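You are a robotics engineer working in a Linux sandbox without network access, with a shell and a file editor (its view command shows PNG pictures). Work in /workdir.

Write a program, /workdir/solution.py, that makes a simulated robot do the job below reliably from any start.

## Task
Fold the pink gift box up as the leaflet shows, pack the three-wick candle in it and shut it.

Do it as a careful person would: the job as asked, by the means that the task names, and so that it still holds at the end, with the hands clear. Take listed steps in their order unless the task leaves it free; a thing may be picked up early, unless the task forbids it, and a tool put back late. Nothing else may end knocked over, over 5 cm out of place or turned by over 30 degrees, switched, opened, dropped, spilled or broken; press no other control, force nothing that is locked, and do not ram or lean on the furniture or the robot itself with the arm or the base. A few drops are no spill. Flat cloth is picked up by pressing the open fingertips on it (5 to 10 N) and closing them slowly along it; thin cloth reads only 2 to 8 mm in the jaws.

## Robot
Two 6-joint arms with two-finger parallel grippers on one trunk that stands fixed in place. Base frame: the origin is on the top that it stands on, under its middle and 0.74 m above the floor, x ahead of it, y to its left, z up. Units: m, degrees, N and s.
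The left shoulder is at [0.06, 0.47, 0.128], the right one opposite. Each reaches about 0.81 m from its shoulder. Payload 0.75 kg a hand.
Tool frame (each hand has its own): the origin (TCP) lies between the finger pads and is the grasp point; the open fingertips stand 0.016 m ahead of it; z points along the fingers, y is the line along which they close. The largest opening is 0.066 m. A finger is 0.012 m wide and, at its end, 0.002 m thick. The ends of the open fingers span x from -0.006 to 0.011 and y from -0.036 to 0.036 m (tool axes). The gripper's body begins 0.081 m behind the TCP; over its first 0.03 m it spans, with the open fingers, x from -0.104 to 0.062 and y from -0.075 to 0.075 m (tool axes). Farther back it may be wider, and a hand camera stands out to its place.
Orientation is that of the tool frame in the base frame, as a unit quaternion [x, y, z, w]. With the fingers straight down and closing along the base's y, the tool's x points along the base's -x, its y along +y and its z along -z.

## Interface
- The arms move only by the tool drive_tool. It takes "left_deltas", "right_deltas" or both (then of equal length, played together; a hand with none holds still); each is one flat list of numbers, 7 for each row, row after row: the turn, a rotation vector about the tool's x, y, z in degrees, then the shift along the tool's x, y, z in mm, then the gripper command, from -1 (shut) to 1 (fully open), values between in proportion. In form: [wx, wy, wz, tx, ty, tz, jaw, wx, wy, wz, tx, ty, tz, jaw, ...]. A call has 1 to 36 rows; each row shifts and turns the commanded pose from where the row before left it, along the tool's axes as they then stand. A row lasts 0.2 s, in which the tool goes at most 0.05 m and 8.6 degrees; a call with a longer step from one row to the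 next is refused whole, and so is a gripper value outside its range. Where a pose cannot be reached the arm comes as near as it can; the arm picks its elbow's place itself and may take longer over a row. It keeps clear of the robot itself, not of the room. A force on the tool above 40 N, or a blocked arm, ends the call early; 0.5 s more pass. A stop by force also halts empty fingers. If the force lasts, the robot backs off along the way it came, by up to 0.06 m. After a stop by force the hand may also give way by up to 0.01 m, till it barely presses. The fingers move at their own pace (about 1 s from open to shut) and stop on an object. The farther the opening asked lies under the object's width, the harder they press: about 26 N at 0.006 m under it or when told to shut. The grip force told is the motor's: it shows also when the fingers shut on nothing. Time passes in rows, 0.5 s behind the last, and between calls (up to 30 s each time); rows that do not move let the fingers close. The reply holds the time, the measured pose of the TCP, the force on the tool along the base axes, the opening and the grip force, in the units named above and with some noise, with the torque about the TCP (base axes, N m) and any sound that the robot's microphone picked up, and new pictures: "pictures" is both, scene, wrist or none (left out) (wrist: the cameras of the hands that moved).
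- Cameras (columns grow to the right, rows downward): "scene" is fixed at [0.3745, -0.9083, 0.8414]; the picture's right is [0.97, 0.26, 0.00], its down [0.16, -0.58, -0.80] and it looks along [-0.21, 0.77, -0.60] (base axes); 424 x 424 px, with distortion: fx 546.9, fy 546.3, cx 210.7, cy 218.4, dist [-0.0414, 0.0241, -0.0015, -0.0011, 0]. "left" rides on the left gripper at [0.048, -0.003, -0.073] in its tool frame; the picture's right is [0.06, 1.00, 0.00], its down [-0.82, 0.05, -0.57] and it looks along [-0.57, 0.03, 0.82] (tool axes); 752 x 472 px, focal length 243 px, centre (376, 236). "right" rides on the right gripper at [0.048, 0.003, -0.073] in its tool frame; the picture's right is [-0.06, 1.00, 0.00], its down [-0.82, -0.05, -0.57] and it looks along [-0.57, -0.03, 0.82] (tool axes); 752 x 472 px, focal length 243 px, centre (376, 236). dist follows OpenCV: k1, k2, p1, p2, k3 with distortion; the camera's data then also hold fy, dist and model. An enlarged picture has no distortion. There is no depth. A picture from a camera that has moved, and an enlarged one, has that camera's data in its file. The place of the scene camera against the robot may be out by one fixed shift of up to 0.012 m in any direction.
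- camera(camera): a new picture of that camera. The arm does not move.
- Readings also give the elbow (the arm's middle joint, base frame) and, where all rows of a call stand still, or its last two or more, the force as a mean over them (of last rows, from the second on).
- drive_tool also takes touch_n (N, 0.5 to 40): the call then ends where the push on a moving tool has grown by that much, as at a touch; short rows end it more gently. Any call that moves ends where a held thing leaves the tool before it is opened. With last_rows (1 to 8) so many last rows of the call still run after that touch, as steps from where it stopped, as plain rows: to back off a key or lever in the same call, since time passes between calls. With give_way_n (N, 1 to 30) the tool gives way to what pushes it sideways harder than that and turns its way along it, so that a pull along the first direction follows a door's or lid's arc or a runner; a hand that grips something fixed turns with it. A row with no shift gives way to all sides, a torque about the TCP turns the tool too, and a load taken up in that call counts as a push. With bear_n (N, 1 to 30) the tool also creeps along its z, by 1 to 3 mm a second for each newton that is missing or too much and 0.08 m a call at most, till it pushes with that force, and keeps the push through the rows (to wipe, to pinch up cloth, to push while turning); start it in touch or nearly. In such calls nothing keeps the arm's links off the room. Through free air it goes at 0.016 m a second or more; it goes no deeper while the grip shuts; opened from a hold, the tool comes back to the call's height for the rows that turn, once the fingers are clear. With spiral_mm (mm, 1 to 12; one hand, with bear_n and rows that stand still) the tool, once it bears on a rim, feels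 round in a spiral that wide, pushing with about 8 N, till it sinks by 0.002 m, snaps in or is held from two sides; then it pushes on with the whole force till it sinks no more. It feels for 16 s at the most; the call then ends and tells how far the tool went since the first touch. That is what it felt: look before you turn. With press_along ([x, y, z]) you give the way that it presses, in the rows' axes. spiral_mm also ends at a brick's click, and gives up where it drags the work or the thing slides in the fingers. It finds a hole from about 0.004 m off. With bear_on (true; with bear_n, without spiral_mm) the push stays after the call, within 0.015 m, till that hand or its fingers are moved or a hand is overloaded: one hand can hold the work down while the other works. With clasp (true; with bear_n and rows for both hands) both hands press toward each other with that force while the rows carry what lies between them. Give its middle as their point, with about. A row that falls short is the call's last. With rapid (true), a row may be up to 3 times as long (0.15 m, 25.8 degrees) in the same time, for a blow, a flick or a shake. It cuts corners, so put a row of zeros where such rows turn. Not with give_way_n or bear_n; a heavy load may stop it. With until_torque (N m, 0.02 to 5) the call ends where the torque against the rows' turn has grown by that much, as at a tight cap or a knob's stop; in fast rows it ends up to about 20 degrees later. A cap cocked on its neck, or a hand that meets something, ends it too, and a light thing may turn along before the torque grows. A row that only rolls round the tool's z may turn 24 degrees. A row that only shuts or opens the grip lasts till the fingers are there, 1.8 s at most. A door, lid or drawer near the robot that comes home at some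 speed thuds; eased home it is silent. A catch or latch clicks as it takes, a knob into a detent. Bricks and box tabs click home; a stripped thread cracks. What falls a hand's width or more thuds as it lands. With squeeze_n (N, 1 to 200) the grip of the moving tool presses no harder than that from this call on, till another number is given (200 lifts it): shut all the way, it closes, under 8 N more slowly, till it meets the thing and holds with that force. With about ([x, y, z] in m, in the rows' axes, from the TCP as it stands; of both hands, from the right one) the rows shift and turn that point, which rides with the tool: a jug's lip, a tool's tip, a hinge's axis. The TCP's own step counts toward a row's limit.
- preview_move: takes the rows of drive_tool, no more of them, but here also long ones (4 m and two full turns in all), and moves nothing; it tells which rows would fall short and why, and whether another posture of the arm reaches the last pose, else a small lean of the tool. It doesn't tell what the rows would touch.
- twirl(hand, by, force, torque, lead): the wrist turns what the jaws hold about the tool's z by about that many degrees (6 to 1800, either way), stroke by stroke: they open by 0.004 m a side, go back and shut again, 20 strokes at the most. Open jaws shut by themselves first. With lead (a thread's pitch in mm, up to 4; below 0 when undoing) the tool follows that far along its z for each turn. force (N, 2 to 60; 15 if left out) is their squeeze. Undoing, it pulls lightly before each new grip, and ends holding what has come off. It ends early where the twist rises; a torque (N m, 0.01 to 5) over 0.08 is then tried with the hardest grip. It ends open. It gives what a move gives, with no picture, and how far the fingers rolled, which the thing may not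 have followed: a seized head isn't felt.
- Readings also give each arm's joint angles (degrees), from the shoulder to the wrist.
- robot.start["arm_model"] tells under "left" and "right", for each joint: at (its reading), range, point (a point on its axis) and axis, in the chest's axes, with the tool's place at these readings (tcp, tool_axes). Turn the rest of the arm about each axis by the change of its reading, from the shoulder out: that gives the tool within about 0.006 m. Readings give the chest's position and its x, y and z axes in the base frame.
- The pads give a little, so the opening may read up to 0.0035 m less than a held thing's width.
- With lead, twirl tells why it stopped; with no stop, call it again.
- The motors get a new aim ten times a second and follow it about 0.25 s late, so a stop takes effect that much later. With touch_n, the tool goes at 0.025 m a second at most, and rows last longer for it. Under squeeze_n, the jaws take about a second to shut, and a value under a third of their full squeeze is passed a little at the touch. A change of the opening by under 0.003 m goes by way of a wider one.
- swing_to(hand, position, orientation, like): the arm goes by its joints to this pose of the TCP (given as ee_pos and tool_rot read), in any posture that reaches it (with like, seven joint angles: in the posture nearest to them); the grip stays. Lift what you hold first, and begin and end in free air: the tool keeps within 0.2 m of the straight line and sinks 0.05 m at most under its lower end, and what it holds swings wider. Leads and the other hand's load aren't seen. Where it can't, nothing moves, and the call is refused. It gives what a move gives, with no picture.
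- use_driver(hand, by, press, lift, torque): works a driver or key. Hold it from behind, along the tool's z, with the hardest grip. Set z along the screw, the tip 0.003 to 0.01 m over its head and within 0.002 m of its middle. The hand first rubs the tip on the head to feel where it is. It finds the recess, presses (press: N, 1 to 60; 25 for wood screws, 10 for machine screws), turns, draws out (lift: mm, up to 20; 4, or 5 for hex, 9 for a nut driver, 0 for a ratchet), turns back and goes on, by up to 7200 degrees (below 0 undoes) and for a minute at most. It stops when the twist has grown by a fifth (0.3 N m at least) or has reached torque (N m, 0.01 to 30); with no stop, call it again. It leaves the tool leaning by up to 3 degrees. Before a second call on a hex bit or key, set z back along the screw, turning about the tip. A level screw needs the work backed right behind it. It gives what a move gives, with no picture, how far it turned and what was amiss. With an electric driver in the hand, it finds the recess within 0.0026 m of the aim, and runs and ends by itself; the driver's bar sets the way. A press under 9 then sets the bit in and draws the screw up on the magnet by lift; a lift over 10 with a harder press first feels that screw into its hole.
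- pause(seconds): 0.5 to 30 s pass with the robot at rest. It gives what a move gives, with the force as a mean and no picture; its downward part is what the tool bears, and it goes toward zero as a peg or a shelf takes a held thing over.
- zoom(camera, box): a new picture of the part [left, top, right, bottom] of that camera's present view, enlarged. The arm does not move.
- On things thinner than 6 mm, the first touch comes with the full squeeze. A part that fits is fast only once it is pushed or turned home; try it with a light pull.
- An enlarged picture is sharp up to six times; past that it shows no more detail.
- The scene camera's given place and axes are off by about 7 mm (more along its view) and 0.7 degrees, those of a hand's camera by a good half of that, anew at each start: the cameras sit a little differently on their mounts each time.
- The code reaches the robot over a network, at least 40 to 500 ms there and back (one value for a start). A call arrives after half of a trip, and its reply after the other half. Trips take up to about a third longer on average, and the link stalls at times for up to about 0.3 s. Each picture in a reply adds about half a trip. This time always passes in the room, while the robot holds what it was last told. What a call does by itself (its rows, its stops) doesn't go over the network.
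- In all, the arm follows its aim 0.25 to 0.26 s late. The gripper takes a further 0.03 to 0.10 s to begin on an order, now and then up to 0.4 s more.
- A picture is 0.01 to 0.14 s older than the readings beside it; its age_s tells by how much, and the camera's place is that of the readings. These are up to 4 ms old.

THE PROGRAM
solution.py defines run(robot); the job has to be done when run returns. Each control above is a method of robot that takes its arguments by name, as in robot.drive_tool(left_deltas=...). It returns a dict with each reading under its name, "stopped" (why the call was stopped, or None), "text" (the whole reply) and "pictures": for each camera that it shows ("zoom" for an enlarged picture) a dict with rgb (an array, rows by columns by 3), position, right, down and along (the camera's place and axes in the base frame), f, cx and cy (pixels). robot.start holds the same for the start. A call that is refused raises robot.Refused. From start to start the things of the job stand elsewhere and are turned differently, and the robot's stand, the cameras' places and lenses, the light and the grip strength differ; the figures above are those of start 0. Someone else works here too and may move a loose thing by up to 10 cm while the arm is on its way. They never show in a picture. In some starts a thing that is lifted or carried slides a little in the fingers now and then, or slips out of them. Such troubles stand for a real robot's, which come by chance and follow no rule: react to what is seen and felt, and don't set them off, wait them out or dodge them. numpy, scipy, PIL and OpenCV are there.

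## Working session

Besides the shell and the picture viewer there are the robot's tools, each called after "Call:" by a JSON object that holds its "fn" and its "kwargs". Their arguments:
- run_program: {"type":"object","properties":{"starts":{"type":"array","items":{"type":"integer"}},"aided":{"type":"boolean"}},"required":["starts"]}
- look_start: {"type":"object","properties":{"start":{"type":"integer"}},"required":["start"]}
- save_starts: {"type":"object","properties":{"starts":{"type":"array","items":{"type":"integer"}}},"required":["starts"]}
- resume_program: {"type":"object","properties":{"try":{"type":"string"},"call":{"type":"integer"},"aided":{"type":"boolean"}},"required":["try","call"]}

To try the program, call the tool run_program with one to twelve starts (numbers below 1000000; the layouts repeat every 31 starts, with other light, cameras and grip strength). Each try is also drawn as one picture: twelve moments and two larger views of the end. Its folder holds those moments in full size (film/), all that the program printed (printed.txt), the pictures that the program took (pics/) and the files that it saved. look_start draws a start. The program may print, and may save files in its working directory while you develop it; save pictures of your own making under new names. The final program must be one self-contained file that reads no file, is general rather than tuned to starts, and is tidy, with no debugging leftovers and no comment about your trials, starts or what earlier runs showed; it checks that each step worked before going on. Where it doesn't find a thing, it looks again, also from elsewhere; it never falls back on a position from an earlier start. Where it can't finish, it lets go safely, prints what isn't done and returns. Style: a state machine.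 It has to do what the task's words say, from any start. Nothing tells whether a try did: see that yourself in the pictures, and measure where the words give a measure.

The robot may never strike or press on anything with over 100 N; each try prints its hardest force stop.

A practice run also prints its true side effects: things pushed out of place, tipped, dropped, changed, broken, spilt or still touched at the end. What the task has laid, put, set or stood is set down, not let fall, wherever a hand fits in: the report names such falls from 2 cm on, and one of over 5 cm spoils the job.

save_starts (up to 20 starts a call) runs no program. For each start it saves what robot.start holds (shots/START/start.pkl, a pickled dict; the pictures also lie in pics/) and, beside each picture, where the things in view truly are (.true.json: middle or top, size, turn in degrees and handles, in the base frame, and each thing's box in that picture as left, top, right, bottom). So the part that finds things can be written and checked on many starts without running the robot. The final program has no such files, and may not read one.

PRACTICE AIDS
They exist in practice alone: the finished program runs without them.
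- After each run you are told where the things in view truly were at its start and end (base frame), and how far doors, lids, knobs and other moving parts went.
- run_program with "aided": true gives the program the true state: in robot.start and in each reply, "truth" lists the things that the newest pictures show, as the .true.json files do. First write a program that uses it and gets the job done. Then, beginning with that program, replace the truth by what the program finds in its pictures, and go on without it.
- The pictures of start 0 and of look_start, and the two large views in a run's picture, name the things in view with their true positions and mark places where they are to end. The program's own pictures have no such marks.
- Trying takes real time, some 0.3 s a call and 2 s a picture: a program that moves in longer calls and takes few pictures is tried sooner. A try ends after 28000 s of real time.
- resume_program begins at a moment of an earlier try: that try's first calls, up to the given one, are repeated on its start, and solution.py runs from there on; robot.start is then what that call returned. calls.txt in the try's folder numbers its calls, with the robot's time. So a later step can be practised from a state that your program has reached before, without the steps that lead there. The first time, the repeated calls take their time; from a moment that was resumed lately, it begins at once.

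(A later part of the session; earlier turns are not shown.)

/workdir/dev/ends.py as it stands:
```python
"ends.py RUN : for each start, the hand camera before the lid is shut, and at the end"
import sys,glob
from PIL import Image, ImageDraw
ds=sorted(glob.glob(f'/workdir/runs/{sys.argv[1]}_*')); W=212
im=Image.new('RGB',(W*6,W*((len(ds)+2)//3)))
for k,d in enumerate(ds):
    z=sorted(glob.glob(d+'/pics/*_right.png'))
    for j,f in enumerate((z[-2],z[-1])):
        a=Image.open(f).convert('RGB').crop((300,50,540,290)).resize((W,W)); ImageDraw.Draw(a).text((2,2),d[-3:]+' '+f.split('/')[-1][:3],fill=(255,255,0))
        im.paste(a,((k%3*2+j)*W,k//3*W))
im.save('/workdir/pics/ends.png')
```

Call:
{"fn": "run_program", "kwargs": {"starts": [212,213,214,215,216,217,218,219,220,221,222,223], "aided": false}}

```text
start 212: the program ran to its end; ended at 842 s after 408 calls; force stops 0; side effects: none; picture: runs/100_start212/film.png
truly, at the start (base frame, m): pink gift box middle [0.195, -0.021, 0.002], turned 90.0 degrees; three-wick candle middle [0.094, 0.303, 0.017], turned 126.0 degrees; pink gift box inside top [0.191, -0.021, 0.003], turned 90.0 degrees; pink gift box right inner wall middle [0.196, 0.153, 0.002], turned to 0.0 degrees (shut 90.0, open 0.0); pink gift box right wall top middle [0.196, 0.124, 0.002], turned to 0.0 degrees (shut 90.0, open 0.0); pink gift box left inner wall middle [0.195, -0.195, 0.002], turned to 0.0 degrees (shut 90.0, open 0.0); pink gift box right front ear middle [0.275, 0.087, 0.002], turned to -0.0 degrees (shut 90.0, open 0.0); pink gift box right outer wall middle [0.196, 0.094, 0.002], turned to -0.0 degrees (shut 90.0, open 0.0); pink gift box left front ear middle [0.274, -0.13, 0.002], turned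 to -0.0 degrees (shut 90.0, open 0.0); pink gift box left wall top middle [0.195, -0.166, 0.002], turned to 0.0 degrees (shut 90.0, open 0.0); pink gift box right back ear middle [0.116, 0.087, 0.002], turned to 0.0 degrees (shut 90.0, open 0.0); pink gift box left outer wall middle [0.195, -0.136, 0.002], turned to -0.0 degrees (shut 90.0, open 0.0)
truly, at the end (base frame, m): pink gift box middle [0.214, -0.004, 0.001], turned 90.0 degrees; pink gift box left wall top middle [0.214, -0.089, 0.055], turned to 89.2 degrees (shut 90.0, open 0.0); pink gift box right wall top middle [0.213, 0.081, 0.054], turned to 89.7 degrees (shut 90.0, open 0.0); pink gift box left front ear middle [0.245, -0.089, 0.027], turned to 89.5 degrees (shut 90.0, open 0.0); pink gift box left outer wall middle [0.214, -0.093, 0.028], turned to 89.5 degrees (shut 90.0, open 0.0); pink gift box left lid wing middle [0.214, -0.082, 0.033], turned to 88.8 degrees (shut 90.0, open 0.0); pink gift box left inner wall middle [0.214, -0.086, 0.029], turned to 90.0 degrees (shut 90.0, open 0.0); pink gift box right outer wall middle [0.213, 0.084, 0.028], turned to 89.5 degrees (shut 90.0, open 0.0); pink gift box right front ear middle [0.244, 0.081, 0.027], turned to 89.5 degrees (shut 90.0, open 0.0); pink gift box right lid wing middle [0.213, 0.073, 0.033], turned to 88.8 degrees (shut 90.0, open 0.0); pink gift box right inner wall middle [0.213, 0.077, 0.028], turned to 89.5 degrees (shut 90.0, open 0.0); pink gift box lid middle [0.213, -0.004, 0.052], turned to 91.1 degrees (shut 90.0, open 0.0); pink gift box front wall middle [0.268, -0.004, 0.028], turned to 89.0 degrees (shut 90.0, open 0.0); pink gift box tuck flap middle [0.265, -0.004, 0.027], turned to 88.5 degrees (shut 90.0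, open 0.0); pink gift box back wall middle [0.16, -0.004, 0.028], turned to 91.4 degrees (shut 90.0, open 0.0)
truly, parts that move: pink gift box right inner wall turns from 90 (shut) to 0 (open) degrees: 0 at the start, -0.1 to 109.3 on the way, 89.5 at the end; pink gift box right wall top turns from 90 (shut) to 0 (open) degrees: 0 at the start, 0 to 98.4 on the way, 89.7 at the end; pink gift box left inner wall turns from 90 (shut) to 0 (open) degrees: 0 at the start, -0.1 to 101 on the way, 90 at the end; pink gift box right front ear turns from 90 (shut) to 0 (open) degrees: -0 at the start, -1.8 to 162.7 on the way, 89.5 at the end; pink gift box right outer wall turns from 90 (shut) to 0 (open) degrees: -0 at the start, -0.5 to 90.5 on the way, 89.5 at the end; pink gift box left front ear turns from 90 (shut) to 0 (open) degrees: -0 at the start, -26.3 to 164.8 on the way, 89.5 at the end; pink gift box left wall top turns from 90 (shut) to 0 (open) degrees: 0 at the start, 0 to 99 on the way, 89.2 at the end; pink gift box right back ear turns from 90 (shut) to 0 (open) degrees: 0 at the start, -33.4 to 155.2 on the way, 89.5 at the end
The candle is packed and the box is shut.

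start 213: the program ran to its end; ended at 820 s after 384 calls; force stops 0; side effects: none; picture: runs/100_start213/film.png
truly, at the start (base frame, m): pink gift box middle [0.218, -0.014, 0.002], turned 109.0 degrees; three-wick candle middle [0.097, 0.295, 0.017], turned -116.0 degrees; pink gift box inside top [0.214, -0.015, 0.003], turned 109.0 degrees; pink gift box left front ear middle [0.328, -0.09, 0.002], turned to -0.0 degrees (shut 90.0, open 0.0); pink gift box front wall middle [0.294, 0.012, 0.002], turned to 0.0 degrees (shut 90.0, open 0.0); pink gift box left outer wall middle [0.255, -0.122, 0.002], turned to -0.0 degrees (shut 90.0, open 0.0); pink gift box left wall top middle [0.265, -0.151, 0.002], turned to 0.0 degrees (shut 90.0, open 0.0); pink gift box left inner wall middle [0.274, -0.178, 0.002], turned to 0.0 degrees (shut 90.0, open 0.0); pink gift box right front ear middle [0.257, 0.115, 0.002], turned to -0.0 degrees (shut 90.0, open 0.0); pink gift box left back ear middle [0.178, -0.142, 0.002], turned to 0.0 degrees (shut 90.0, open 0.0); pink gift box back wall middle [0.141, -0.04, 0.002], turned to -0.0 degrees (shut 90.0, open 0.0); pink gift box right outer wall middle [0.18, 0.095, 0.002], turned to -0.0 degrees (shut 90.0, open 0.0); pink gift box right wall top middle [0.171, 0.123, 0.002], turned to 0.0 degrees (shut 90.0, open 0.0); pink gift box left lid wing middle [0.097, -0.157, 0.002], turned to 0.0 degrees (shut 90.0, open 0.0); pink gift box right inner wall middle [0.161, 0.151, 0.002], turned to 0.0 degrees (shut 90.0, open 0.0); pink gift box lid middle [0.067, -0.065, 0.002], turned to -0.0 degrees (shut 90.0, open 0.0)
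truly, at the end (base frame, m): pink gift box middle [0.215, -0.002, 0.001], turned 90.0 degrees; pink gift box left wall top middle [0.215, -0.087, 0.055], turned to 89.1 degrees (shut 90.0, open 0.0); pink gift box right wall top middle [0.216, 0.083, 0.055], turned to 88.8 degrees (shut 90.0, open 0.0); pink gift box left outer wall middle [0.215, -0.09, 0.028], turned to 89.5 degrees (shut 90.0, open 0.0); pink gift box left lid wing middle [0.215, -0.079, 0.033], turned to 88.8 degrees (shut 90.0, open 0.0); pink gift box left inner wall middle [0.215, -0.083, 0.029], turned to 90.2 degrees (shut 90.0, open 0.0); pink gift box right front ear middle [0.247, 0.083, 0.027], turned to 89.5 degrees (shut 90.0, open 0.0); pink gift box right outer wall middle [0.216, 0.087, 0.028], turned to 89.5 degrees (shut 90.0, open 0.0); pink gift box right lid wing middle [0.216, 0.076, 0.033], turned to 88.8 degrees (shut 90.0, open 0.0); pink gift box right inner wall middle [0.216, 0.08, 0.029], turned to 90.4 degrees (shut 90.0, open 0.0); pink gift box lid middle [0.215, -0.002, 0.052], turned to 91.1 degrees (shut 90.0, open 0.0); pink gift box front wall middle [0.27, -0.002, 0.028], turned to 89.0 degrees (shut 90.0, open 0.0); pink gift box tuck flap middle [0.267, -0.002, 0.027], turned to 88.4 degrees (shut 90.0, open 0.0); pink gift box back wall middle [0.162, -0.001, 0.028], turned to 91.4 degrees (shut 90.0, open 0.0)
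truly, parts that move: pink gift box left front ear turns from 90 (shut) to 0 (open) degrees: -0 at the start, -24.8 to 160.3 on the way, 89.5 at the end; pink gift box front wall turns from 90 (shut) to 0 (open) degrees: 0 at the start, 0 to 137.4 on the way, 89 at the end; pink gift box left outer wall turns from 90 (shut) to 0 (open) degrees: -0 at the start, -0.1 to 90.5 on the way, 89.5 at the end; pink gift box left wall top turns from 90 (shut) to 0 (open) degrees: 0 at the start, 0 to 98.7 on the way, 89.1 at the end; pink gift box left inner wall turns from 90 (shut) to 0 (open) degrees: 0 at the start, 0 to 106.3 on the way, 90.2 at the end; pink gift box right front ear turns from 90 (shut) to 0 (open) degrees: -0 at the start, -1.9 to 164.7 on the way, 89.5 at the end; pink gift box left back ear turns from 90 (shut) to 0 (open) degrees: 0 at the start, -33.4 to 160.4 on the way, 89.5 at the end; pink gift box back wall turns from 90 (shut) to 0 (open) degrees: -0 at the start, -0 to 151 on the way, 91.4 at the end
The candle is packed and the box is shut.

start 214: the program ran to its end; ended at 889 s after 427 calls; force stops 0; side effects: none; picture: runs/100_start214/film.png
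truly, at the start (base frame, m): pink gift box middle [0.157, -0.032, 0.002], turned 92.0 degrees; three-wick candle middle [0.111, 0.262, 0.017], turned 37.0 degrees; pink gift box inside top [0.153, -0.032, 0.003], turned 92.0 degrees; pink gift box front wall middle [0.237, -0.03, 0.002], turned to 0.0 degrees (shut 90.0, open 0.0); pink gift box left front ear middle [0.239, -0.138, 0.002], turned to -0.0 degrees (shut 90.0, open 0.0); pink gift box right front ear middle [0.233, 0.079, 0.002], turned to -0.0 degrees (shut 90.0, open 0.0); pink gift box left outer wall middle [0.16, -0.147, 0.002], turned to -0.0 degrees (shut 90.0, open 0.0); pink gift box left wall top middle [0.161, -0.177, 0.002], turned to 0.0 degrees (shut 90.0, open 0.0); pink gift box right outer wall middle [0.154, 0.083, 0.002], turned to -0.0 degrees (shut 90.0, open 0.0); pink gift box left inner wall middle [0.162, -0.206, 0.002], turned to 0.0 degrees (shut 90.0, open 0.0); pink gift box right wall top middle [0.153, 0.113, 0.002], turned to 0.0 degrees (shut 90.0, open 0.0); pink gift box back wall middle [0.076, -0.034, 0.002], turned to -0.0 degrees (shut 90.0, open 0.0); pink gift box right inner wall middle [0.152, 0.142, 0.002], turned to 0.0 degrees (shut 90.0, open 0.0); pink gift box left back ear middle [0.081, -0.143, 0.002], turned to 0.0 degrees (shut 90.0, open 0.0); pink gift box lid middle [-0.003, -0.036, 0.002], turned to -0.0 degrees (shut 90.0, open 0.0); pink gift box left lid wing middle [-0.001, -0.133, 0.002], turned to 0.0 degrees (shut 90.0, open 0.0)
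truly, at the end (base frame, m): pink gift box middle [0.223, -0.006, 0.001], turned 89.0 degrees; pink gift box left wall top middle [0.221, -0.091, 0.055], turned to 89.4 degrees (shut 90.0, open 0.0); pink gift box right wall top middle [0.225, 0.079, 0.054], turned to 89.6 degrees (shut 90.0, open 0.0); pink gift box left outer wall middle [0.221, -0.094, 0.028], turned to 89.5 degrees (shut 90.0, open 0.0); pink gift box left lid wing middle [0.221, -0.083, 0.033], turned to 88.8 degrees (shut 90.0, open 0.0); pink gift box left inner wall middle [0.221, -0.087, 0.029], turned to 89.8 degrees (shut 90.0, open 0.0); pink gift box right outer wall middle [0.225, 0.083, 0.028], turned to 89.5 degrees (shut 90.0, open 0.0); pink gift box right lid wing middle [0.225, 0.072, 0.033], turned to 88.8 degrees (shut 90.0, open 0.0); pink gift box right inner wall middle [0.225, 0.076, 0.028], turned to 89.6 degrees (shut 90.0, open 0.0); pink gift box lid middle [0.223, -0.006, 0.052], turned to 91.1 degrees (shut 90.0, open 0.0); pink gift box front wall middle [0.278, -0.007, 0.028], turned to 89.0 degrees (shut 90.0, open 0.0); pink gift box tuck flap middle [0.275, -0.007, 0.027], turned to 88.4 degrees (shut 90.0, open 0.0); pink gift box back wall middle [0.17, -0.005, 0.028], turned to 91.4 degrees (shut 90.0, open 0.0)
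truly, parts that move: pink gift box front wall turns from 90 (shut) to 0 (open) degrees: 0 at the start, 0 to 137.9 on the way, 89 at the end; pink gift box left front ear turns from 90 (shut) to 0 (open) degrees: -0 at the start, -25.4 to 164.6 on the way, 89.5 at the end; pink gift box right front ear turns from 90 (shut) to 0 (open) degrees: -0 at the start, -2.1 to 166.5 on the way, 89.5 at the end; pink gift box left outer wall turns from 90 (shut) to 0 (open) degrees: -0 at the start, -0.1 to 90.5 on the way, 89.5 at the end; pink gift box left wall top turns from 90 (shut) to 0 (open) degrees: 0 at the start, 0 to 98.1 on the way, 89.4 at the end; pink gift box right outer wall turns from 90 (shut) to 0 (open) degrees: -0 at the start, -0.1 to 90.5 on the way, 89.5 at the end; pink gift box left inner wall turns from 90 (shut) to 0 (open) degrees: 0 at the start, 0 to 107.8 on the way, 89.8 at the end; pink gift box right wall top turns from 90 (shut) to 0 (open) degrees: 0 at the start, 0 to 98.3 on the way, 89.6 at the end
The candle is packed and the box is shut.

start 215: the program ran to its end; ended at 982 s after 442 calls; force stops 0; side effects: none; picture: runs/100_start215/film.png
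truly, at the start (base frame, m): pink gift box middle [0.222, -0.014, 0.002], turned 89.0 degrees; three-wick candle middle [0.108, 0.269, 0.017], turned 28.0 degrees; pink gift box inside top [0.218, -0.014, 0.003], turned 89.0 degrees; pink gift box front wall middle [0.302, -0.014, 0.002], turned to 0.0 degrees (shut 90.0, open 0.0); pink gift box left front ear middle [0.3, -0.123, 0.002], turned to -0.0 degrees (shut 90.0, open 0.0); pink gift box left outer wall middle [0.22, -0.129, 0.002], turned to -0.0 degrees (shut 90.0, open 0.0); pink gift box left wall top middle [0.22, -0.158, 0.002], turned to 0.0 degrees (shut 90.0, open 0.0); pink gift box right front ear middle [0.302, 0.094, 0.002], turned to -0.0 degrees (shut 90.0, open 0.0); pink gift box left inner wall middle [0.22, -0.188, 0.002], turned to 0.0 degrees (shut 90.0, open 0.0); pink gift box right outer wall middle [0.223, 0.101, 0.002], turned to -0.0 degrees (shut 90.0, open 0.0); pink gift box back wall middle [0.141, -0.013, 0.002], turned to -0.0 degrees (shut 90.0, open 0.0); pink gift box left back ear middle [0.141, -0.121, 0.002], turned to 0.0 degrees (shut 90.0, open 0.0); pink gift box right wall top middle [0.223, 0.131, 0.002], turned to 0.0 degrees (shut 90.0, open 0.0); pink gift box right inner wall middle [0.223, 0.161, 0.002], turned to 0.0 degrees (shut 90.0, open 0.0); pink gift box right back ear middle [0.143, 0.096, 0.002], turned to 0.0 degrees (shut 90.0, open 0.0); pink gift box lid middle [0.062, -0.012, 0.002], turned to -0.0 degrees (shut 90.0, open 0.0)
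truly, at the end (base frame, m): pink gift box middle [0.226, -0.005, 0.001], turned 88.0 degrees; pink gift box left wall top middle [0.224, -0.091, 0.055], turned to 88.1 degrees (shut 90.0, open 0.0); pink gift box right wall top middle [0.229, 0.08, 0.055], turned to 87.7 degrees (shut 90.0, open 0.0); pink gift box left front ear middle [0.254, -0.091, 0.027], turned to 89.5 degrees (shut 90.0, open 0.0); pink gift box left outer wall middle [0.223, -0.094, 0.028], turned to 89.5 degrees (shut 90.0, open 0.0); pink gift box left lid wing middle [0.224, -0.083, 0.033], turned to 88.8 degrees (shut 90.0, open 0.0); pink gift box left inner wall middle [0.224, -0.087, 0.029], turned to 91.1 degrees (shut 90.0, open 0.0); pink gift box right outer wall middle [0.229, 0.083, 0.028], turned to 89.5 degrees (shut 90.0, open 0.0); pink gift box right front ear middle [0.26, 0.079, 0.027], turned to 89.5 degrees (shut 90.0, open 0.0); pink gift box right lid wing middle [0.228, 0.072, 0.033], turned to 88.8 degrees (shut 90.0, open 0.0); pink gift box right inner wall middle [0.229, 0.076, 0.029], turned to 91.5 degrees (shut 90.0, open 0.0); pink gift box lid middle [0.226, -0.005, 0.052], turned to 91.1 degrees (shut 90.0, open 0.0); pink gift box front wall middle [0.281, -0.007, 0.028], turned to 89.0 degrees (shut 90.0, open 0.0); pink gift box tuck flap middle [0.277, -0.007, 0.027], turned to 88.4 degrees (shut 90.0, open 0.0); pink gift box back wall middle [0.173, -0.004, 0.028], turned to 91.4 degrees (shut 90.0, open 0.0)
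truly, parts that move: pink gift box front wall turns from 90 (shut) to 0 (open) degrees: 0 at the start, 0 to 137 on the way, 89 at the end; pink gift box left front ear turns from 90 (shut) to 0 (open) degrees: -0 at the start, -26.2 to 165.1 on the way, 89.5 at the end; pink gift box left outer wall turns from 90 (shut) to 0 (open) degrees: -0 at the start, -0.1 to 90.5 on the way, 89.5 at the end; pink gift box left wall top turns from 90 (shut) to 0 (open) degrees: 0 at the start, 0 to 99 on the way, 88.1 at the end; pink gift box right front ear turns from 90 (shut) to 0 (open) degrees: -0 at the start, -1.5 to 168 on the way, 89.5 at the end; pink gift box left inner wall turns from 90 (shut) to 0 (open) degrees: 0 at the start, 0 to 106.2 on the way, 91.1 at the end; pink gift box right outer wall turns from 90 (shut) to 0 (open) degrees: -0 at the start, -0.4 to 90.5 on the way, 89.5 at the end; pink gift box back wall turns from 90 (shut) to 0 (open) degrees: -0 at the start, -0.1 to 152 on the way, 91.4 at the end
The candle is packed and the box is shut.

start 216: the program ran to its end; ended at 898 s after 434 calls; force stops 0; side effects: none; picture: runs/100_start216/film.png
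truly, at the start (base frame, m): pink gift box middle [0.161, -0.074, 0.002], turned 87.0 degrees; three-wick candle middle [0.099, 0.256, 0.017], turned -150.0 degrees; pink gift box inside top [0.157, -0.074, 0.003], turned 87.0 degrees; pink gift box front wall middle [0.241, -0.079, 0.002], turned to 0.0 degrees (shut 90.0, open 0.0); pink gift box left front ear middle [0.234, -0.187, 0.002], turned to -0.0 degrees (shut 90.0, open 0.0); pink gift box left outer wall middle [0.154, -0.189, 0.002], turned to -0.0 degrees (shut 90.0, open 0.0); pink gift box right front ear middle [0.247, 0.029, 0.002], turned to -0.0 degrees (shut 90.0, open 0.0); pink gift box right inner wall middle [0.172, 0.099, 0.002], turned to 0.0 degrees (shut 90.0, open 0.0); pink gift box left wall top middle [0.153, -0.219, 0.002], turned to 0.0 degrees (shut 90.0, open 0.0); pink gift box right wall top middle [0.17, 0.07, 0.002], turned to 0.0 degrees (shut 90.0, open 0.0); pink gift box left inner wall middle [0.151, -0.248, 0.002], turned to 0.0 degrees (shut 90.0, open 0.0); pink gift box right outer wall middle [0.168, 0.04, 0.002], turned to -0.0 degrees (shut 90.0, open 0.0); pink gift box left back ear middle [0.076, -0.178, 0.002], turned to 0.0 degrees (shut 90.0, open 0.0); pink gift box back wall middle [0.081, -0.07, 0.002], turned to -0.0 degrees (shut 90.0, open 0.0); pink gift box lid middle [0.002, -0.065, 0.002], turned to -0.0 degrees (shut 90.0, open 0.0); pink gift box left lid wing middle [-0.005, -0.161, 0.002], turned to 0.0 degrees (shut 90.0, open 0.0)
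truly, at the end (base frame, m): pink gift box middle [0.221, -0.011, 0.001], turned 92.0 degrees; pink gift box left wall top middle [0.223, -0.096, 0.055], turned to 88.9 degrees (shut 90.0, open 0.0); pink gift box left outer wall middle [0.223, -0.099, 0.028], turned to 89.5 degrees (shut 90.0, open 0.0); pink gift box right wall top middle [0.218, 0.074, 0.054], turned to 90.2 degrees (shut 90.0, open 0.0); pink gift box left lid wing middle [0.223, -0.088, 0.033], turned to 88.8 degrees (shut 90.0, open 0.0); pink gift box left inner wall middle [0.223, -0.092, 0.029], turned to 90.3 degrees (shut 90.0, open 0.0); pink gift box right outer wall middle [0.218, 0.078, 0.028], turned to 89.5 degrees (shut 90.0, open 0.0); pink gift box right inner wall middle [0.218, 0.071, 0.028], turned to 89.0 degrees (shut 90.0, open 0.0); pink gift box lid middle [0.22, -0.011, 0.052], turned to 91.1 degrees (shut 90.0, open 0.0); pink gift box front wall middle [0.275, -0.009, 0.028], turned to 89.0 degrees (shut 90.0, open 0.0); pink gift box tuck flap middle [0.272, -0.009, 0.027], turned to 88.4 degrees (shut 90.0, open 0.0); pink gift box back wall middle [0.167, -0.012, 0.028], turned to 91.5 degrees (shut 90.0, open 0.0)
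truly, parts that move: pink gift box front wall turns from 90 (shut) to 0 (open) degrees: 0 at the start, 0 to 137.2 on the way, 89 at the end; pink gift box left front ear turns from 90 (shut) to 0 (open) degrees: -0 at the start, -26.2 to 169.2 on the way, 89.5 at the end; pink gift box left outer wall turns from 90 (shut) to 0 (open) degrees: -0 at the start, -0.1 to 90.5 on the way, 89.5 at the end; pink gift box right front ear turns from 90 (shut) to 0 (open) degrees: -0 at the start, -1.7 to 166.3 on the way, 89.5 at the end; pink gift box right inner wall turns from 90 (shut) to 0 (open) degrees: 0 at the start, 0 to 104.6 on the way, 89 at the end; pink gift box left wall top turns from 90 (shut) to 0 (open) degrees: 0 at the start, 0 to 98.5 on the way, 88.9 at the end; pink gift box right wall top turns from 90 (shut) to 0 (open) degrees: 0 at the start, 0 to 98.8 on the way, 90.2 at the end; pink gift box left inner wall turns from 90 (shut) to 0 (open) degrees: 0 at the start, -0.1 to 108.6 on the way, 90.3 at the end
The candle is packed and the box is shut.

start 217: the program ran to its end; ended at 910 s after 405 calls; force stops 0; side effects: none; picture: runs/100_start217/film.png
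truly, at the start (base frame, m): pink gift box middle [0.174, -0.029, 0.002], turned 104.0 degrees; three-wick candle middle [0.165, 0.278, 0.017], turned 38.0 degrees; pink gift box inside top [0.17, -0.03, 0.003], turned 104.0 degrees; pink gift box left front ear middle [0.276, -0.116, 0.002], turned to -0.0 degrees (shut 90.0, open 0.0); pink gift box front wall middle [0.251, -0.01, 0.002], turned to 0.0 degrees (shut 90.0, open 0.0); pink gift box left outer wall middle [0.201, -0.141, 0.002], turned to -0.0 degrees (shut 90.0, open 0.0); pink gift box left wall top middle [0.208, -0.17, 0.002], turned to 0.0 degrees (shut 90.0, open 0.0); pink gift box right front ear middle [0.225, 0.095, 0.002], turned to -0.0 degrees (shut 90.0, open 0.0); pink gift box left inner wall middle [0.215, -0.199, 0.002], turned to 0.0 degrees (shut 90.0, open 0.0); pink gift box left back ear middle [0.122, -0.154, 0.002], turned to 0.0 degrees (shut 90.0, open 0.0); pink gift box back wall middle [0.095, -0.049, 0.002], turned to -0.0 degrees (shut 90.0, open 0.0); pink gift box right inner wall middle [0.132, 0.14, 0.002], turned to 0.0 degrees (shut 90.0, open 0.0); pink gift box right back ear middle [0.071, 0.057, 0.002], turned to 0.0 degrees (shut 90.0, open 0.0); pink gift box left lid wing middle [0.041, -0.161, 0.002], turned to 0.0 degrees (shut 90.0, open 0.0); pink gift box lid middle [0.019, -0.067, 0.002], turned to -0.0 degrees (shut 90.0, open 0.0); pink gift box right lid wing middle [-0.005, 0.026, 0.002], turned to 0.0 degrees (shut 90.0, open 0.0)
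truly, at the end (base frame, m): pink gift box middle [0.217, -0.004, 0.001], turned 90.0 degrees; pink gift box left wall top middle [0.218, -0.089, 0.055], turned to 89.2 degrees (shut 90.0, open 0.0); pink gift box right wall top middle [0.217, 0.082, 0.055], turned to 89.0 degrees (shut 90.0, open 0.0); pink gift box left front ear middle [0.249, -0.089, 0.027], turned to 89.5 degrees (shut 90.0, open 0.0); pink gift box left outer wall middle [0.218, -0.092, 0.028], turned to 89.5 degrees (shut 90.0, open 0.0); pink gift box right front ear middle [0.248, 0.082, 0.027], turned to 89.5 degrees (shut 90.0, open 0.0); pink gift box right outer wall middle [0.217, 0.085, 0.028], turned to 89.5 degrees (shut 90.0, open 0.0); pink gift box left lid wing middle [0.218, -0.081, 0.033], turned to 88.8 degrees (shut 90.0, open 0.0); pink gift box left inner wall middle [0.218, -0.085, 0.029], turned to 90.0 degrees (shut 90.0, open 0.0); pink gift box right lid wing middle [0.217, 0.074, 0.033], turned to 88.8 degrees (shut 90.0, open 0.0); pink gift box right inner wall middle [0.217, 0.078, 0.029], turned to 90.2 degrees (shut 90.0, open 0.0); pink gift box lid middle [0.217, -0.004, 0.052], turned to 91.1 degrees (shut 90.0, open 0.0); pink gift box front wall middle [0.272, -0.003, 0.028], turned to 89.0 degrees (shut 90.0, open 0.0); pink gift box tuck flap middle [0.269, -0.003, 0.027], turned to 88.4 degrees (shut 90.0, open 0.0); pink gift box back wall middle [0.164, -0.004, 0.028], turned to 91.4 degrees (shut 90.0, open 0.0)
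truly, parts that move: pink gift box left front ear turns from 90 (shut) to 0 (open) degrees: -0 at the start, -26.3 to 166.8 on the way, 89.5 at the end; pink gift box front wall turns from 90 (shut) to 0 (open) degrees: 0 at the start, 0 to 137.2 on the way, 89 at the end; pink gift box left outer wall turns from 90 (shut) to 0 (open) degrees: -0 at the start, -0.1 to 90.5 on the way, 89.5 at the end; pink gift box left wall top turns from 90 (shut) to 0 (open) degrees: 0 at the start, 0 to 98.5 on the way, 89.2 at the end; pink gift box right front ear turns from 90 (shut) to 0 (open) degrees: -0 at the start, -1.7 to 167.2 on the way, 89.5 at the end; pink gift box left inner wall turns from 90 (shut) to 0 (open) degrees: 0 at the start, -0.1 to 108.6 on the way, 90 at the end; pink gift box left back ear turns from 90 (shut) to 0 (open) degrees: 0 at the start, -44.3 to 153.4 on the way, 89.5 at the end; pink gift box back wall turns from 90 (shut) to 0 (open) degrees: -0 at the start, -0 to 153.4 on the way, 91.4 at the end
The candle is packed and the box is shut.

start 218: the program ran to its end; ended at 899 s after 420 calls; force stops 0; side effects: none; picture: runs/100_start218/film.png
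truly, at the start (base frame, m): pink gift box middle [0.188, -0.005, 0.002], turned 81.0 degrees; three-wick candle middle [0.121, 0.293, 0.017], turned -174.0 degrees; pink gift box inside top [0.184, -0.004, 0.003], turned 81.0 degrees; pink gift box front wall middle [0.267, -0.018, 0.002], turned to 0.0 degrees (shut 90.0, open 0.0); pink gift box right front ear middle [0.284, 0.089, 0.002], turned to -0.0 degrees (shut 90.0, open 0.0); pink gift box right outer wall middle [0.207, 0.109, 0.002], turned to -0.0 degrees (shut 90.0, open 0.0); pink gift box right wall top middle [0.211, 0.138, 0.002], turned to 0.0 degrees (shut 90.0, open 0.0); pink gift box left front ear middle [0.248, -0.125, 0.002], turned to -0.0 degrees (shut 90.0, open 0.0); pink gift box right inner wall middle [0.216, 0.167, 0.002], turned to 0.0 degrees (shut 90.0, open 0.0); pink gift box back wall middle [0.108, 0.009, 0.002], turned to -0.0 degrees (shut 90.0, open 0.0); pink gift box right back ear middle [0.127, 0.115, 0.002], turned to 0.0 degrees (shut 90.0, open 0.0); pink gift box left outer wall middle [0.169, -0.118, 0.002], turned to -0.0 degrees (shut 90.0, open 0.0); pink gift box left wall top middle [0.164, -0.148, 0.002], turned to 0.0 degrees (shut 90.0, open 0.0); pink gift box left back ear middle [0.092, -0.099, 0.002], turned to 0.0 degrees (shut 90.0, open 0.0); pink gift box left inner wall middle [0.159, -0.176, 0.002], turned to 0.0 degrees (shut 90.0, open 0.0); pink gift box lid middle [0.03, 0.022, 0.002], turned to -0.0 degrees (shut 90.0, open 0.0)
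truly, at the end (base frame, m): pink gift box middle [0.213, -0.009, 0.001], turned 90.0 degrees; pink gift box left wall top middle [0.212, -0.094, 0.054], turned to 90.0 degrees (shut 90.0, open 0.0); pink gift box right wall top middle [0.213, 0.076, 0.055], turned to 89.3 degrees (shut 90.0, open 0.0); pink gift box left outer wall middle [0.212, -0.097, 0.028], turned to 89.5 degrees (shut 90.0, open 0.0); pink gift box left lid wing middle [0.212, -0.086, 0.033], turned to 88.8 degrees (shut 90.0, open 0.0); pink gift box left inner wall middle [0.212, -0.09, 0.028], turned to 89.2 degrees (shut 90.0, open 0.0); pink gift box right outer wall middle [0.213, 0.08, 0.028], turned to 89.5 degrees (shut 90.0, open 0.0); pink gift box right front ear middle [0.244, 0.076, 0.027], turned to 89.5 degrees (shut 90.0, open 0.0); pink gift box right lid wing middle [0.213, 0.069, 0.033], turned to 88.8 degrees (shut 90.0, open 0.0); pink gift box right inner wall middle [0.213, 0.073, 0.029], turned to 89.9 degrees (shut 90.0, open 0.0); pink gift box lid middle [0.212, -0.009, 0.052], turned to 91.1 degrees (shut 90.0, open 0.0); pink gift box front wall middle [0.267, -0.009, 0.028], turned to 89.0 degrees (shut 90.0, open 0.0); pink gift box tuck flap middle [0.264, -0.009, 0.027], turned to 88.4 degrees (shut 90.0, open 0.0); pink gift box back wall middle [0.159, -0.008, 0.028], turned to 91.4 degrees (shut 90.0, open 0.0)
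truly, parts that move: pink gift box front wall turns from 90 (shut) to 0 (open) degrees: 0 at the start, 0 to 137.4 on the way, 89 at the end; pink gift box right front ear turns from 90 (shut) to 0 (open) degrees: -0 at the start, -1.9 to 165 on the way, 89.5 at the end; pink gift box right outer wall turns from 90 (shut) to 0 (open) degrees: -0 at the start, -0.8 to 90.5 on the way, 89.5 at the end; pink gift box right wall top turns from 90 (shut) to 0 (open) degrees: 0 at the start, 0 to 98.9 on the way, 89.3 at the end; pink gift box left front ear turns from 90 (shut) to 0 (open) degrees: -0 at the start, -26 to 166.2 on the way, 89.5 at the end; pink gift box right inner wall turns from 90 (shut) to 0 (open) degrees: 0 at the start, 0 to 106.6 on the way, 89.9 at the end; pink gift box back wall turns from 90 (shut) to 0 (open) degrees: -0 at the start, -0.1 to 151.8 on the way, 91.4 at the end; pink gift box right back ear turns from 90 (shut) to 0 (open) degrees: 0 at the start, -33 to 153.4 on the way, 89.5 at the end
The candle is packed and the box is shut.

start 219: the program ran to its end; ended at 842 s after 401 calls; force stops 0; side effects: none; picture: runs/100_start219/film.png
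truly, at the start (base frame, m): pink gift box middle [0.148, 0.005, 0.002], turned 113.0 degrees; three-wick candle middle [0.073, 0.298, 0.017], turned -142.0 degrees; pink gift box inside top [0.144, 0.003, 0.003], turned 113.0 degrees; pink gift box right front ear middle [0.178, 0.135, 0.002], turned to -0.0 degrees (shut 90.0, open 0.0); pink gift box left inner wall middle [0.215, -0.156, 0.002], turned to 0.0 degrees (shut 90.0, open 0.0); pink gift box right inner wall middle [0.08, 0.165, 0.002], turned to 0.0 degrees (shut 90.0, open 0.0); pink gift box right wall top middle [0.091, 0.138, 0.002], turned to 0.0 degrees (shut 90.0, open 0.0); pink gift box right outer wall middle [0.103, 0.111, 0.002], turned to -0.0 degrees (shut 90.0, open 0.0); pink gift box left wall top middle [0.204, -0.129, 0.002], turned to 0.0 degrees (shut 90.0, open 0.0)
truly, at the end (base frame, m): pink gift box middle [0.213, -0.008, 0.001], turned 90.0 degrees; pink gift box left wall top middle [0.213, -0.093, 0.055], turned to 88.7 degrees (shut 90.0, open 0.0); pink gift box right wall top middle [0.212, 0.077, 0.055], turned to 88.4 degrees (shut 90.0, open 0.0); pink gift box left outer wall middle [0.213, -0.097, 0.028], turned to 89.5 degrees (shut 90.0, open 0.0); pink gift box left front ear middle [0.244, -0.093, 0.027], turned to 89.5 degrees (shut 90.0, open 0.0); pink gift box left lid wing middle [0.213, -0.086, 0.033], turned to 88.8 degrees (shut 90.0, open 0.0); pink gift box left inner wall middle [0.213, -0.09, 0.029], turned to 90.5 degrees (shut 90.0, open 0.0); pink gift box right front ear middle [0.243, 0.077, 0.027], turned to 89.5 degrees (shut 90.0, open 0.0); pink gift box right outer wall middle [0.212, 0.08, 0.028], turned to 89.5 degrees (shut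 90.0, open 0.0); pink gift box right lid wing middle [0.212, 0.069, 0.033], turned to 88.8 degrees (shut 90.0, open 0.0); pink gift box right inner wall middle [0.212, 0.073, 0.029], turned to 90.9 degrees (shut 90.0, open 0.0); pink gift box lid middle [0.212, -0.008, 0.052], turned to 91.1 degrees (shut 90.0, open 0.0); pink gift box front wall middle [0.267, -0.008, 0.028], turned to 89.0 degrees (shut 90.0, open 0.0); pink gift box tuck flap middle [0.264, -0.008, 0.027], turned to 88.4 degrees (shut 90.0, open 0.0); pink gift box back wall middle [0.159, -0.009, 0.028], turned to 91.4 degrees (shut 90.0, open 0.0)
truly, parts that move: pink gift box right front ear turns from 90 (shut) to 0 (open) degrees: -0 at the start, -1.7 to 166.7 on the way, 89.5 at the end; pink gift box left inner wall turns from 90 (shut) to 0 (open) degrees: 0 at the start, 0 to 109.4 on the way, 90.5 at the end; pink gift box right inner wall turns from 90 (shut) to 0 (open) degrees: 0 at the start, 0 to 108 on the way, 90.9 at the end; pink gift box right wall top turns from 90 (shut) to 0 (open) degrees: 0 at the start, 0 to 98.7 on the way, 88.4 at the end; pink gift box right outer wall turns from 90 (shut) to 0 (open) degrees: -0 at the start, -0.2 to 90.5 on the way, 89.5 at the end; pink gift box left wall top turns from 90 (shut) to 0 (open) degrees: 0 at the start, 0 to 98.9 on the way, 88.7 at the end; pink gift box front wall turns from 90 (shut) to 0 (open) degrees: 0 at the start, 0 to 137.3 on the way, 89 at the end; pink gift box right back ear turns from 90 (shut) to 0 (open) degrees: 0 at the start, -38.4 to 153.7 on the way, 89.5 at the end
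The candle is packed and the box is shut.

start 220: the program ran to its end; ended at 857 s after 412 calls; force stops 0; side effects: none; picture: runs/100_start220/film.png
truly, at the start (base frame, m): pink gift box middle [0.131, 0.004, 0.002], turned 99.0 degrees; three-wick candle middle [0.195, 0.259, 0.017], turned -40.0 degrees; pink gift box inside top [0.127, 0.004, 0.003], turned 99.0 degrees; pink gift box right front ear middle [0.192, 0.124, 0.002], turned to -0.0 degrees (shut 90.0, open 0.0); pink gift box right inner wall middle [0.103, 0.176, 0.002], turned to 0.0 degrees (shut 90.0, open 0.0); pink gift box right wall top middle [0.108, 0.147, 0.002], turned to 0.0 degrees (shut 90.0, open 0.0); pink gift box right outer wall middle [0.112, 0.118, 0.002], turned to -0.0 degrees (shut 90.0, open 0.0); pink gift box front wall middle [0.21, 0.017, 0.002], turned to 0.0 degrees (shut 90.0, open 0.0); pink gift box left inner wall middle [0.159, -0.167, 0.002], turned to 0.0 degrees (shut 90.0, open 0.0); pink gift box right back ear middle [0.035, 0.099, 0.002], turned to 0.0 degrees (shut 90.0, open 0.0)
truly, at the end (base frame, m): pink gift box middle [0.215, -0.006, 0.001], turned 89.0 degrees; pink gift box left wall top middle [0.214, -0.091, 0.055], turned to 88.2 degrees (shut 90.0, open 0.0); pink gift box right wall top middle [0.217, 0.079, 0.055], turned to 89.4 degrees (shut 90.0, open 0.0); pink gift box left front ear middle [0.245, -0.091, 0.027], turned to 89.5 degrees (shut 90.0, open 0.0); pink gift box left outer wall middle [0.214, -0.094, 0.028], turned to 89.5 degrees (shut 90.0, open 0.0); pink gift box left lid wing middle [0.214, -0.083, 0.033], turned to 88.8 degrees (shut 90.0, open 0.0); pink gift box left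 inner wall middle [0.214, -0.087, 0.029], turned to 91.1 degrees (shut 90.0, open 0.0); pink gift box right outer wall middle [0.217, 0.083, 0.028], turned to 89.5 degrees (shut 90.0, open 0.0); pink gift box right lid wing middle [0.216, 0.071, 0.033], turned to 88.8 degrees (shut 90.0, open 0.0); pink gift box right inner wall middle [0.217, 0.075, 0.029], turned to 89.9 degrees (shut 90.0, open 0.0); pink gift box lid middle [0.215, -0.006, 0.052], turned to 91.1 degrees (shut 90.0, open 0.0); pink gift box front wall middle [0.27, -0.007, 0.028], turned to 89.0 degrees (shut 90.0, open 0.0); pink gift box tuck flap middle [0.267, -0.007, 0.027], turned to 88.4 degrees (shut 90.0, open 0.0); pink gift box back wall middle [0.162, -0.005, 0.028], turned to 91.4 degrees (shut 90.0, open 0.0)
truly, parts that move: pink gift box right front ear turns from 90 (shut) to 0 (open) degrees: -0 at the start, -2.1 to 166.5 on the way, 89.5 at the end; pink gift box right inner wall turns from 90 (shut) to 0 (open) degrees: 0 at the start, 0 to 108.4 on the way, 89.9 at the end; pink gift box right wall top turns from 90 (shut) to 0 (open) degrees: 0 at the start, 0 to 98.4 on the way, 89.4 at the end; pink gift box right outer wall turns from 90 (shut) to 0 (open) degrees: -0 at the start, -0.5 to 90.5 on the way, 89.5 at the end; pink gift box front wall turns from 90 (shut) to 0 (open) degrees: 0 at the start, 0 to 137.6 on the way, 89 at the end; pink gift box left inner wall turns from 90 (shut) to 0 (open) degrees: 0 at the start, 0 to 109.3 on the way, 91.1 at the end; pink gift box right back ear turns from 90 (shut) to 0 (open) degrees: 0 at the start, -35.3 to 150.9 on the way, 89.5 at the end; pink gift box back wall turns from 90 (shut) to 0 (open) degrees: -0 at the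 start, -0 to 151.6 on the way, 91.4 at the end
The candle is packed and the box is shut.

start 221: the program ran to its end; ended at 875 s after 407 calls; force stops 0; side effects: none; picture: runs/100_start221/film.png
truly, at the start (base frame, m): pink gift box middle [0.222, -0.018, 0.002], turned 64.0 degrees; three-wick candle middle [0.202, 0.263, 0.017], turned -61.0 degrees; pink gift box inside top [0.219, -0.017, 0.003], turned 64.0 degrees; pink gift box right inner wall middle [0.298, 0.138, 0.002], turned to 0.0 degrees (shut 90.0, open 0.0); pink gift box right wall top middle [0.285, 0.112, 0.002], turned to 0.0 degrees (shut 90.0, open 0.0); pink gift box front wall middle [0.294, -0.053, 0.002], turned to 0.0 degrees (shut 90.0, open 0.0); pink gift box right outer wall middle [0.272, 0.085, 0.002], turned to -0.0 degrees (shut 90.0, open 0.0); pink gift box left front ear middle [0.246, -0.15, 0.002], turned to -0.0 degrees (shut 90.0, open 0.0); pink gift box right front ear middle [0.341, 0.045, 0.002], turned to -0.0 degrees (shut 90.0, open 0.0); pink gift box left outer wall middle [0.172, -0.122, 0.002], turned to -0.0 degrees (shut 90.0, open 0.0); pink gift box right back ear middle [0.198, 0.114, 0.002], turned to 0.0 degrees (shut 90.0, open 0.0); pink gift box left wall top middle [0.159, -0.149, 0.002], turned to 0.0 degrees (shut 90.0, open 0.0); pink gift box back wall middle [0.15, 0.017, 0.002], turned to -0.0 degrees (shut 90.0, open 0.0); pink gift box left inner wall middle [0.146, -0.175, 0.002], turned to 0.0 degrees (shut 90.0, open 0.0); pink gift box left back ear middle [0.104, -0.081, 0.002], turned to 0.0 degrees (shut 90.0, open 0.0); pink gift box right lid wing middle [0.12, 0.138, 0.002], turned to 0.0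 degrees (shut 90.0, open 0.0)
truly, at the end (base frame, m): pink gift box middle [0.214, -0.007, 0.001], turned 89.0 degrees; pink gift box left wall top middle [0.213, -0.092, 0.055], turned to 89.1 degrees (shut 90.0, open 0.0); pink gift box right wall top middle [0.215, 0.079, 0.054], turned to 91.1 degrees (shut 90.0, open 0.0); pink gift box left outer wall middle [0.213, -0.095, 0.028], turned to 89.5 degrees (shut 90.0, open 0.0); pink gift box left lid wing middle [0.213, -0.084, 0.033], turned to 88.8 degrees (shut 90.0, open 0.0); pink gift box left inner wall middle [0.213, -0.088, 0.029], turned to 90.1 degrees (shut 90.0, open 0.0); pink gift box right front ear middle [0.246, 0.078, 0.027], turned to 89.5 degrees (shut 90.0, open 0.0); pink gift box right outer wall middle [0.215, 0.082, 0.028], turned to 89.5 degrees (shut 90.0, open 0.0); pink gift box right lid wing middle [0.215, 0.071, 0.033], turned to 88.8 degrees (shut 90.0, open 0.0); pink gift box right inner wall middle [0.215, 0.075, 0.028], turned to 88.1 degrees (shut 90.0, open 0.0); pink gift box lid middle [0.214, -0.007, 0.052], turned to 91.1 degrees (shut 90.0, open 0.0); pink gift box front wall middle [0.268, -0.007, 0.028], turned to 89.0 degrees (shut 90.0, open 0.0); pink gift box tuck flap middle [0.265, -0.007, 0.027], turned to 88.4 degrees (shut 90.0, open 0.0); pink gift box back wall middle [0.16, -0.006, 0.028], turned to 91.4 degrees (shut 90.0, open 0.0)
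truly, parts that move: pink gift box right inner wall turns from 90 (shut) to 0 (open) degrees: 0 at the start, -0.1 to 101.1 on the way, 88.1 at the end; pink gift box right wall top turns from 90 (shut) to 0 (open) degrees: 0 at the start, 0 to 98.5 on the way, 91.1 at the end; pink gift box front wall turns from 90 (shut) to 0 (open) degrees: 0 at the start, 0 to 137.3 on the way, 89 at the end; pink gift box right outer wall turns from 90 (shut) to 0 (open) degrees: -0 at the start, -0.3 to 90.5 on the way, 89.5 at the end; pink gift box left front ear turns from 90 (shut) to 0 (open) degrees: -0 at the start, -26.2 to 165.3 on the way, 89.5 at the end; pink gift box right front ear turns from 90 (shut) to 0 (open) degrees: -0 at the start, -1.9 to 166.9 on the way, 89.5 at the end; pink gift box left outer wall turns from 90 (shut) to 0 (open) degrees: -0 at the start, -0.1 to 90.5 on the way, 89.5 at the end; pink gift box right back ear turns from 90 (shut) to 0 (open) degrees: 0 at the start, -34.9 to 151.2 on the way, 89.5 at the end
The candle is packed and the box is shut.

start 222: the program ran to its end; ended at 918 s after 406 calls; force stops 0; side effects: none; picture: runs/100_start222/film.png
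truly, at the start (base frame, m): pink gift box middle [0.183, 0.041, 0.002], turned 54.0 degrees; three-wick candle middle [0.11, 0.261, 0.019], turned -103.0 degrees; pink gift box inside top [0.18, 0.043, 0.003], turned 54.0 degrees; pink gift box front wall middle [0.248, -0.006, 0.002], turned to 0.0 degrees (shut 90.0, open 0.0); pink gift box right front ear middle [0.311, 0.082, 0.002], turned to 0.0 degrees (shut 90.0, open 0.0); pink gift box right outer wall middle [0.251, 0.134, 0.002], turned to 0.0 degrees (shut 90.0, open 0.0); pink gift box right wall top middle [0.268, 0.158, 0.002], turned to -0.0 degrees (shut 90.0, open 0.0); pink gift box left front ear middle [0.184, -0.094, 0.002], turned to 0.0 degrees (shut 90.0, open 0.0); pink gift box right inner wall middle [0.286, 0.182, 0.002], turned to -0.0 degrees (shut 90.0, open 0.0); pink gift box back wall middle [0.118, 0.088, 0.002], turned to -0.0 degrees (shut 90.0, open 0.0); pink gift box left outer wall middle [0.116, -0.052, 0.002], turned to -0.0 degrees (shut 90.0, open 0.0); pink gift box right back ear middle [0.183, 0.175, 0.002], turned to 0.0 degrees (shut 90.0, open 0.0); pink gift box left wall top middle [0.098, -0.077, 0.002], turned to -0.0 degrees (shut 90.0, open 0.0); pink gift box left back ear middle [0.056, -0.001, 0.002], turned to -0.0 degrees (shut 90.0, open 0.0); pink gift box left inner wall middle [0.081, -0.1, 0.002], turned to -0.0 degrees (shut 90.0, open 0.0); pink gift box lid middle [0.054, 0.134, 0.002], turned to -0.0 degrees (shut 90.0, open 0.0)
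truly, at the end (base frame, m): pink gift box middle [0.21, -0.006, 0.001], turned 90.0 degrees; pink gift box left wall top middle [0.21, -0.091, 0.055], turned to 89.5 degrees (shut 90.0, open 0.0); pink gift box right wall top middle [0.21, 0.079, 0.054], turned to 89.5 degrees (shut 90.0, open 0.0); pink gift box left outer wall middle [0.21, -0.095, 0.028], turned to 89.5 degrees (shut 90.0, open 0.0); pink gift box right front ear middle [0.241, 0.079, 0.027], turned to 89.5 degrees (shut 90.0, open 0.0); pink gift box right outer wall middle [0.21, 0.082, 0.028], turned to 89.5 degrees (shut 90.0, open 0.0); pink gift box left lid wing middle [0.21, -0.083, 0.033], turned to 88.8 degrees (shut 90.0, open 0.0); pink gift box left inner wall middle [0.21, -0.087, 0.029], turned to 89.8 degrees (shut 90.0, open 0.0); pink gift box right lid wing middle [0.21, 0.071, 0.033], turned to 88.8 degrees (shut 90.0, open 0.0); pink gift box right inner wall middle [0.21, 0.075, 0.028], turned to 89.7 degrees (shut 90.0, open 0.0); pink gift box lid middle [0.209, -0.006, 0.052], turned to 91.1 degrees (shut 90.0, open 0.0); pink gift box front wall middle [0.264, -0.006, 0.028], turned to 89.0 degrees (shut 90.0, open 0.0); pink gift box tuck flap middle [0.261, -0.006, 0.027], turned to 88.4 degrees (shut 90.0, open 0.0); pink gift box back wall middle [0.156, -0.006, 0.028], turned to 91.4 degrees (shut 90.0, open 0.0)
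truly, parts that move: pink gift box front wall turns from 90 (shut) to 0 (open) degrees: 0 at the start, 0 to 136.6 on the way, 89 at the end; pink gift box right front ear turns from 90 (shut) to 0 (open) degrees: 0 at the start, -1.3 to 169.2 on the way, 89.5 at the end; pink gift box right outer wall turns from 90 (shut) to 0 (open) degrees: 0 at the start, -0.5 to 90.5 on the way, 89.5 at the end; pink gift box right wall top turns from 90 (shut) to 0 (open) degrees: -0 at the start, -0 to 98.4 on the way, 89.5 at the end; pink gift box left front ear turns from 90 (shut) to 0 (open) degrees: 0 at the start, -26.2 to 166.1 on the way, 89.5 at the end; pink gift box right inner wall turns from 90 (shut) to 0 (open) degrees: -0 at the start, -0 to 105.9 on the way, 89.7 at the end; pink gift box back wall turns from 90 (shut) to 0 (open) degrees: -0 at the start, -0 to 150.9 on the way, 91.4 at the end; pink gift box left outer wall turns from 90 (shut) to 0 (open) degrees: -0 at the start, -0.1 to 90.5 on the way, 89.5 at the end
The candle is packed and the box is shut.

start 223: the program ran to its end; ended at 897 s after 423 calls; force stops 0; side effects: none; picture: runs/100_start223/film.png
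truly, at the start (base frame, m): pink gift box middle [0.197, 0.041, 0.002], turned 58.0 degrees; three-wick candle middle [0.078, 0.297, 0.017], turned 7.0 degrees; pink gift box inside top [0.193, 0.043, 0.003], turned 58.0 degrees; pink gift box right inner wall middle [0.288, 0.189, 0.002], turned to 0.0 degrees (shut 90.0, open 0.0); pink gift box right wall top middle [0.273, 0.164, 0.002], turned to 0.0 degrees (shut 90.0, open 0.0); pink gift box right back ear middle [0.187, 0.175, 0.002], turned to 0.0 degrees (shut 90.0, open 0.0); pink gift box right outer wall middle [0.257, 0.139, 0.002], turned to -0.0 degrees (shut 90.0, open 0.0); pink gift box right lid wing middle [0.111, 0.207, 0.002], turned to 0.0 degrees (shut 90.0, open 0.0); pink gift box right front ear middle [0.321, 0.091, 0.002], turned to -0.0 degrees (shut 90.0, open 0.0)
truly, at the end (base frame, m): pink gift box middle [0.212, -0.005, 0.001], turned 90.0 degrees; pink gift box left wall top middle [0.212, -0.09, 0.055], turned to 89.1 degrees (shut 90.0, open 0.0); pink gift box right wall top middle [0.212, 0.08, 0.054], turned to 90.3 degrees (shut 90.0, open 0.0); pink gift box left front ear middle [0.243, -0.09, 0.027], turned to 89.5 degrees (shut 90.0, open 0.0); pink gift box left outer wall middle [0.212, -0.094, 0.028], turned to 89.5 degrees (shut 90.0, open 0.0); pink gift box left lid wing middle [0.212, -0.083, 0.033], turned to 88.8 degrees (shut 90.0, open 0.0); pink gift box left inner wall middle [0.212, -0.087, 0.029], turned to 90.1 degrees (shut 90.0, open 0.0); pink gift box right outer wall middle [0.212, 0.083, 0.028], turned to 89.5 degrees (shut 90.0, open 0.0); pink gift box right front ear middle [0.243, 0.08, 0.027], turned to 89.5 degrees (shut 90.0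, open 0.0); pink gift box right lid wing middle [0.212, 0.072, 0.033], turned to 88.8 degrees (shut 90.0, open 0.0); pink gift box right inner wall middle [0.212, 0.076, 0.028], turned to 89.0 degrees (shut 90.0, open 0.0); pink gift box lid middle [0.212, -0.005, 0.052], turned to 91.1 degrees (shut 90.0, open 0.0); pink gift box front wall middle [0.266, -0.005, 0.028], turned to 89.0 degrees (shut 90.0, open 0.0); pink gift box tuck flap middle [0.263, -0.005, 0.027], turned to 88.4 degrees (shut 90.0, open 0.0); pink gift box back wall middle [0.159, -0.005, 0.028], turned to 91.4 degrees (shut 90.0, open 0.0)
truly, parts that move: pink gift box right inner wall turns from 90 (shut) to 0 (open) degrees: 0 at the start, -0.1 to 101.2 on the way, 89 at the end; pink gift box right wall top turns from 90 (shut) to 0 (open) degrees: 0 at the start, 0 to 99 on the way, 90.3 at the end; pink gift box right back ear turns from 90 (shut) to 0 (open) degrees: 0 at the start, -31.5 to 153.3 on the way, 89.5 at the end; pink gift box right outer wall turns from 90 (shut) to 0 (open) degrees: -0 at the start, -0.7 to 90.5 on the way, 89.5 at the end; pink gift box right lid wing turns from 90 (shut) to 0 (open) degrees: 0 at the start, -0.8 to 163.2 on the way, 88.8 at the end; pink gift box right front ear turns from 90 (shut) to 0 (open) degrees: -0 at the start, -2.2 to 165.8 on the way, 89.5 at the end; pink gift box back wall turns from 90 (shut) to 0 (open) degrees: -0 at the start, -0 to 151 on the way, 91.4 at the end; pink gift box front wall turns from 90 (shut) to 0 (open) degrees: 0 at the start, 0 to 137.7 on the way, 89 at the end
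The candle is packed and the box is shut.
```

```bash
cd /workdir; cmp solution.py sol_099.py && echo same; for d in runs/100_*; do echo "$d: $(cat $d/printed.txt | tr '\n' '|')"; done; python3 dev/ends.py 100
```

```text
same
runs/100_start212: The candle is packed and the box is shut.|
runs/100_start213: The candle is packed and the box is shut.|
runs/100_start214: The candle is packed and the box is shut.|
runs/100_start215: The candle is packed and the box is shut.|
runs/100_start216: The candle is packed and the box is shut.|
runs/100_start217: The candle is packed and the box is shut.|
runs/100_start218: The candle is packed and the box is shut.|
runs/100_start219: The candle is packed and the box is shut.|
runs/100_start220: The candle is packed and the box is shut.|
runs/100_start221: The candle is packed and the box is shut.|
runs/100_start222: The candle is packed and the box is shut.|
runs/100_start223: The candle is packed and the box is shut.|
```

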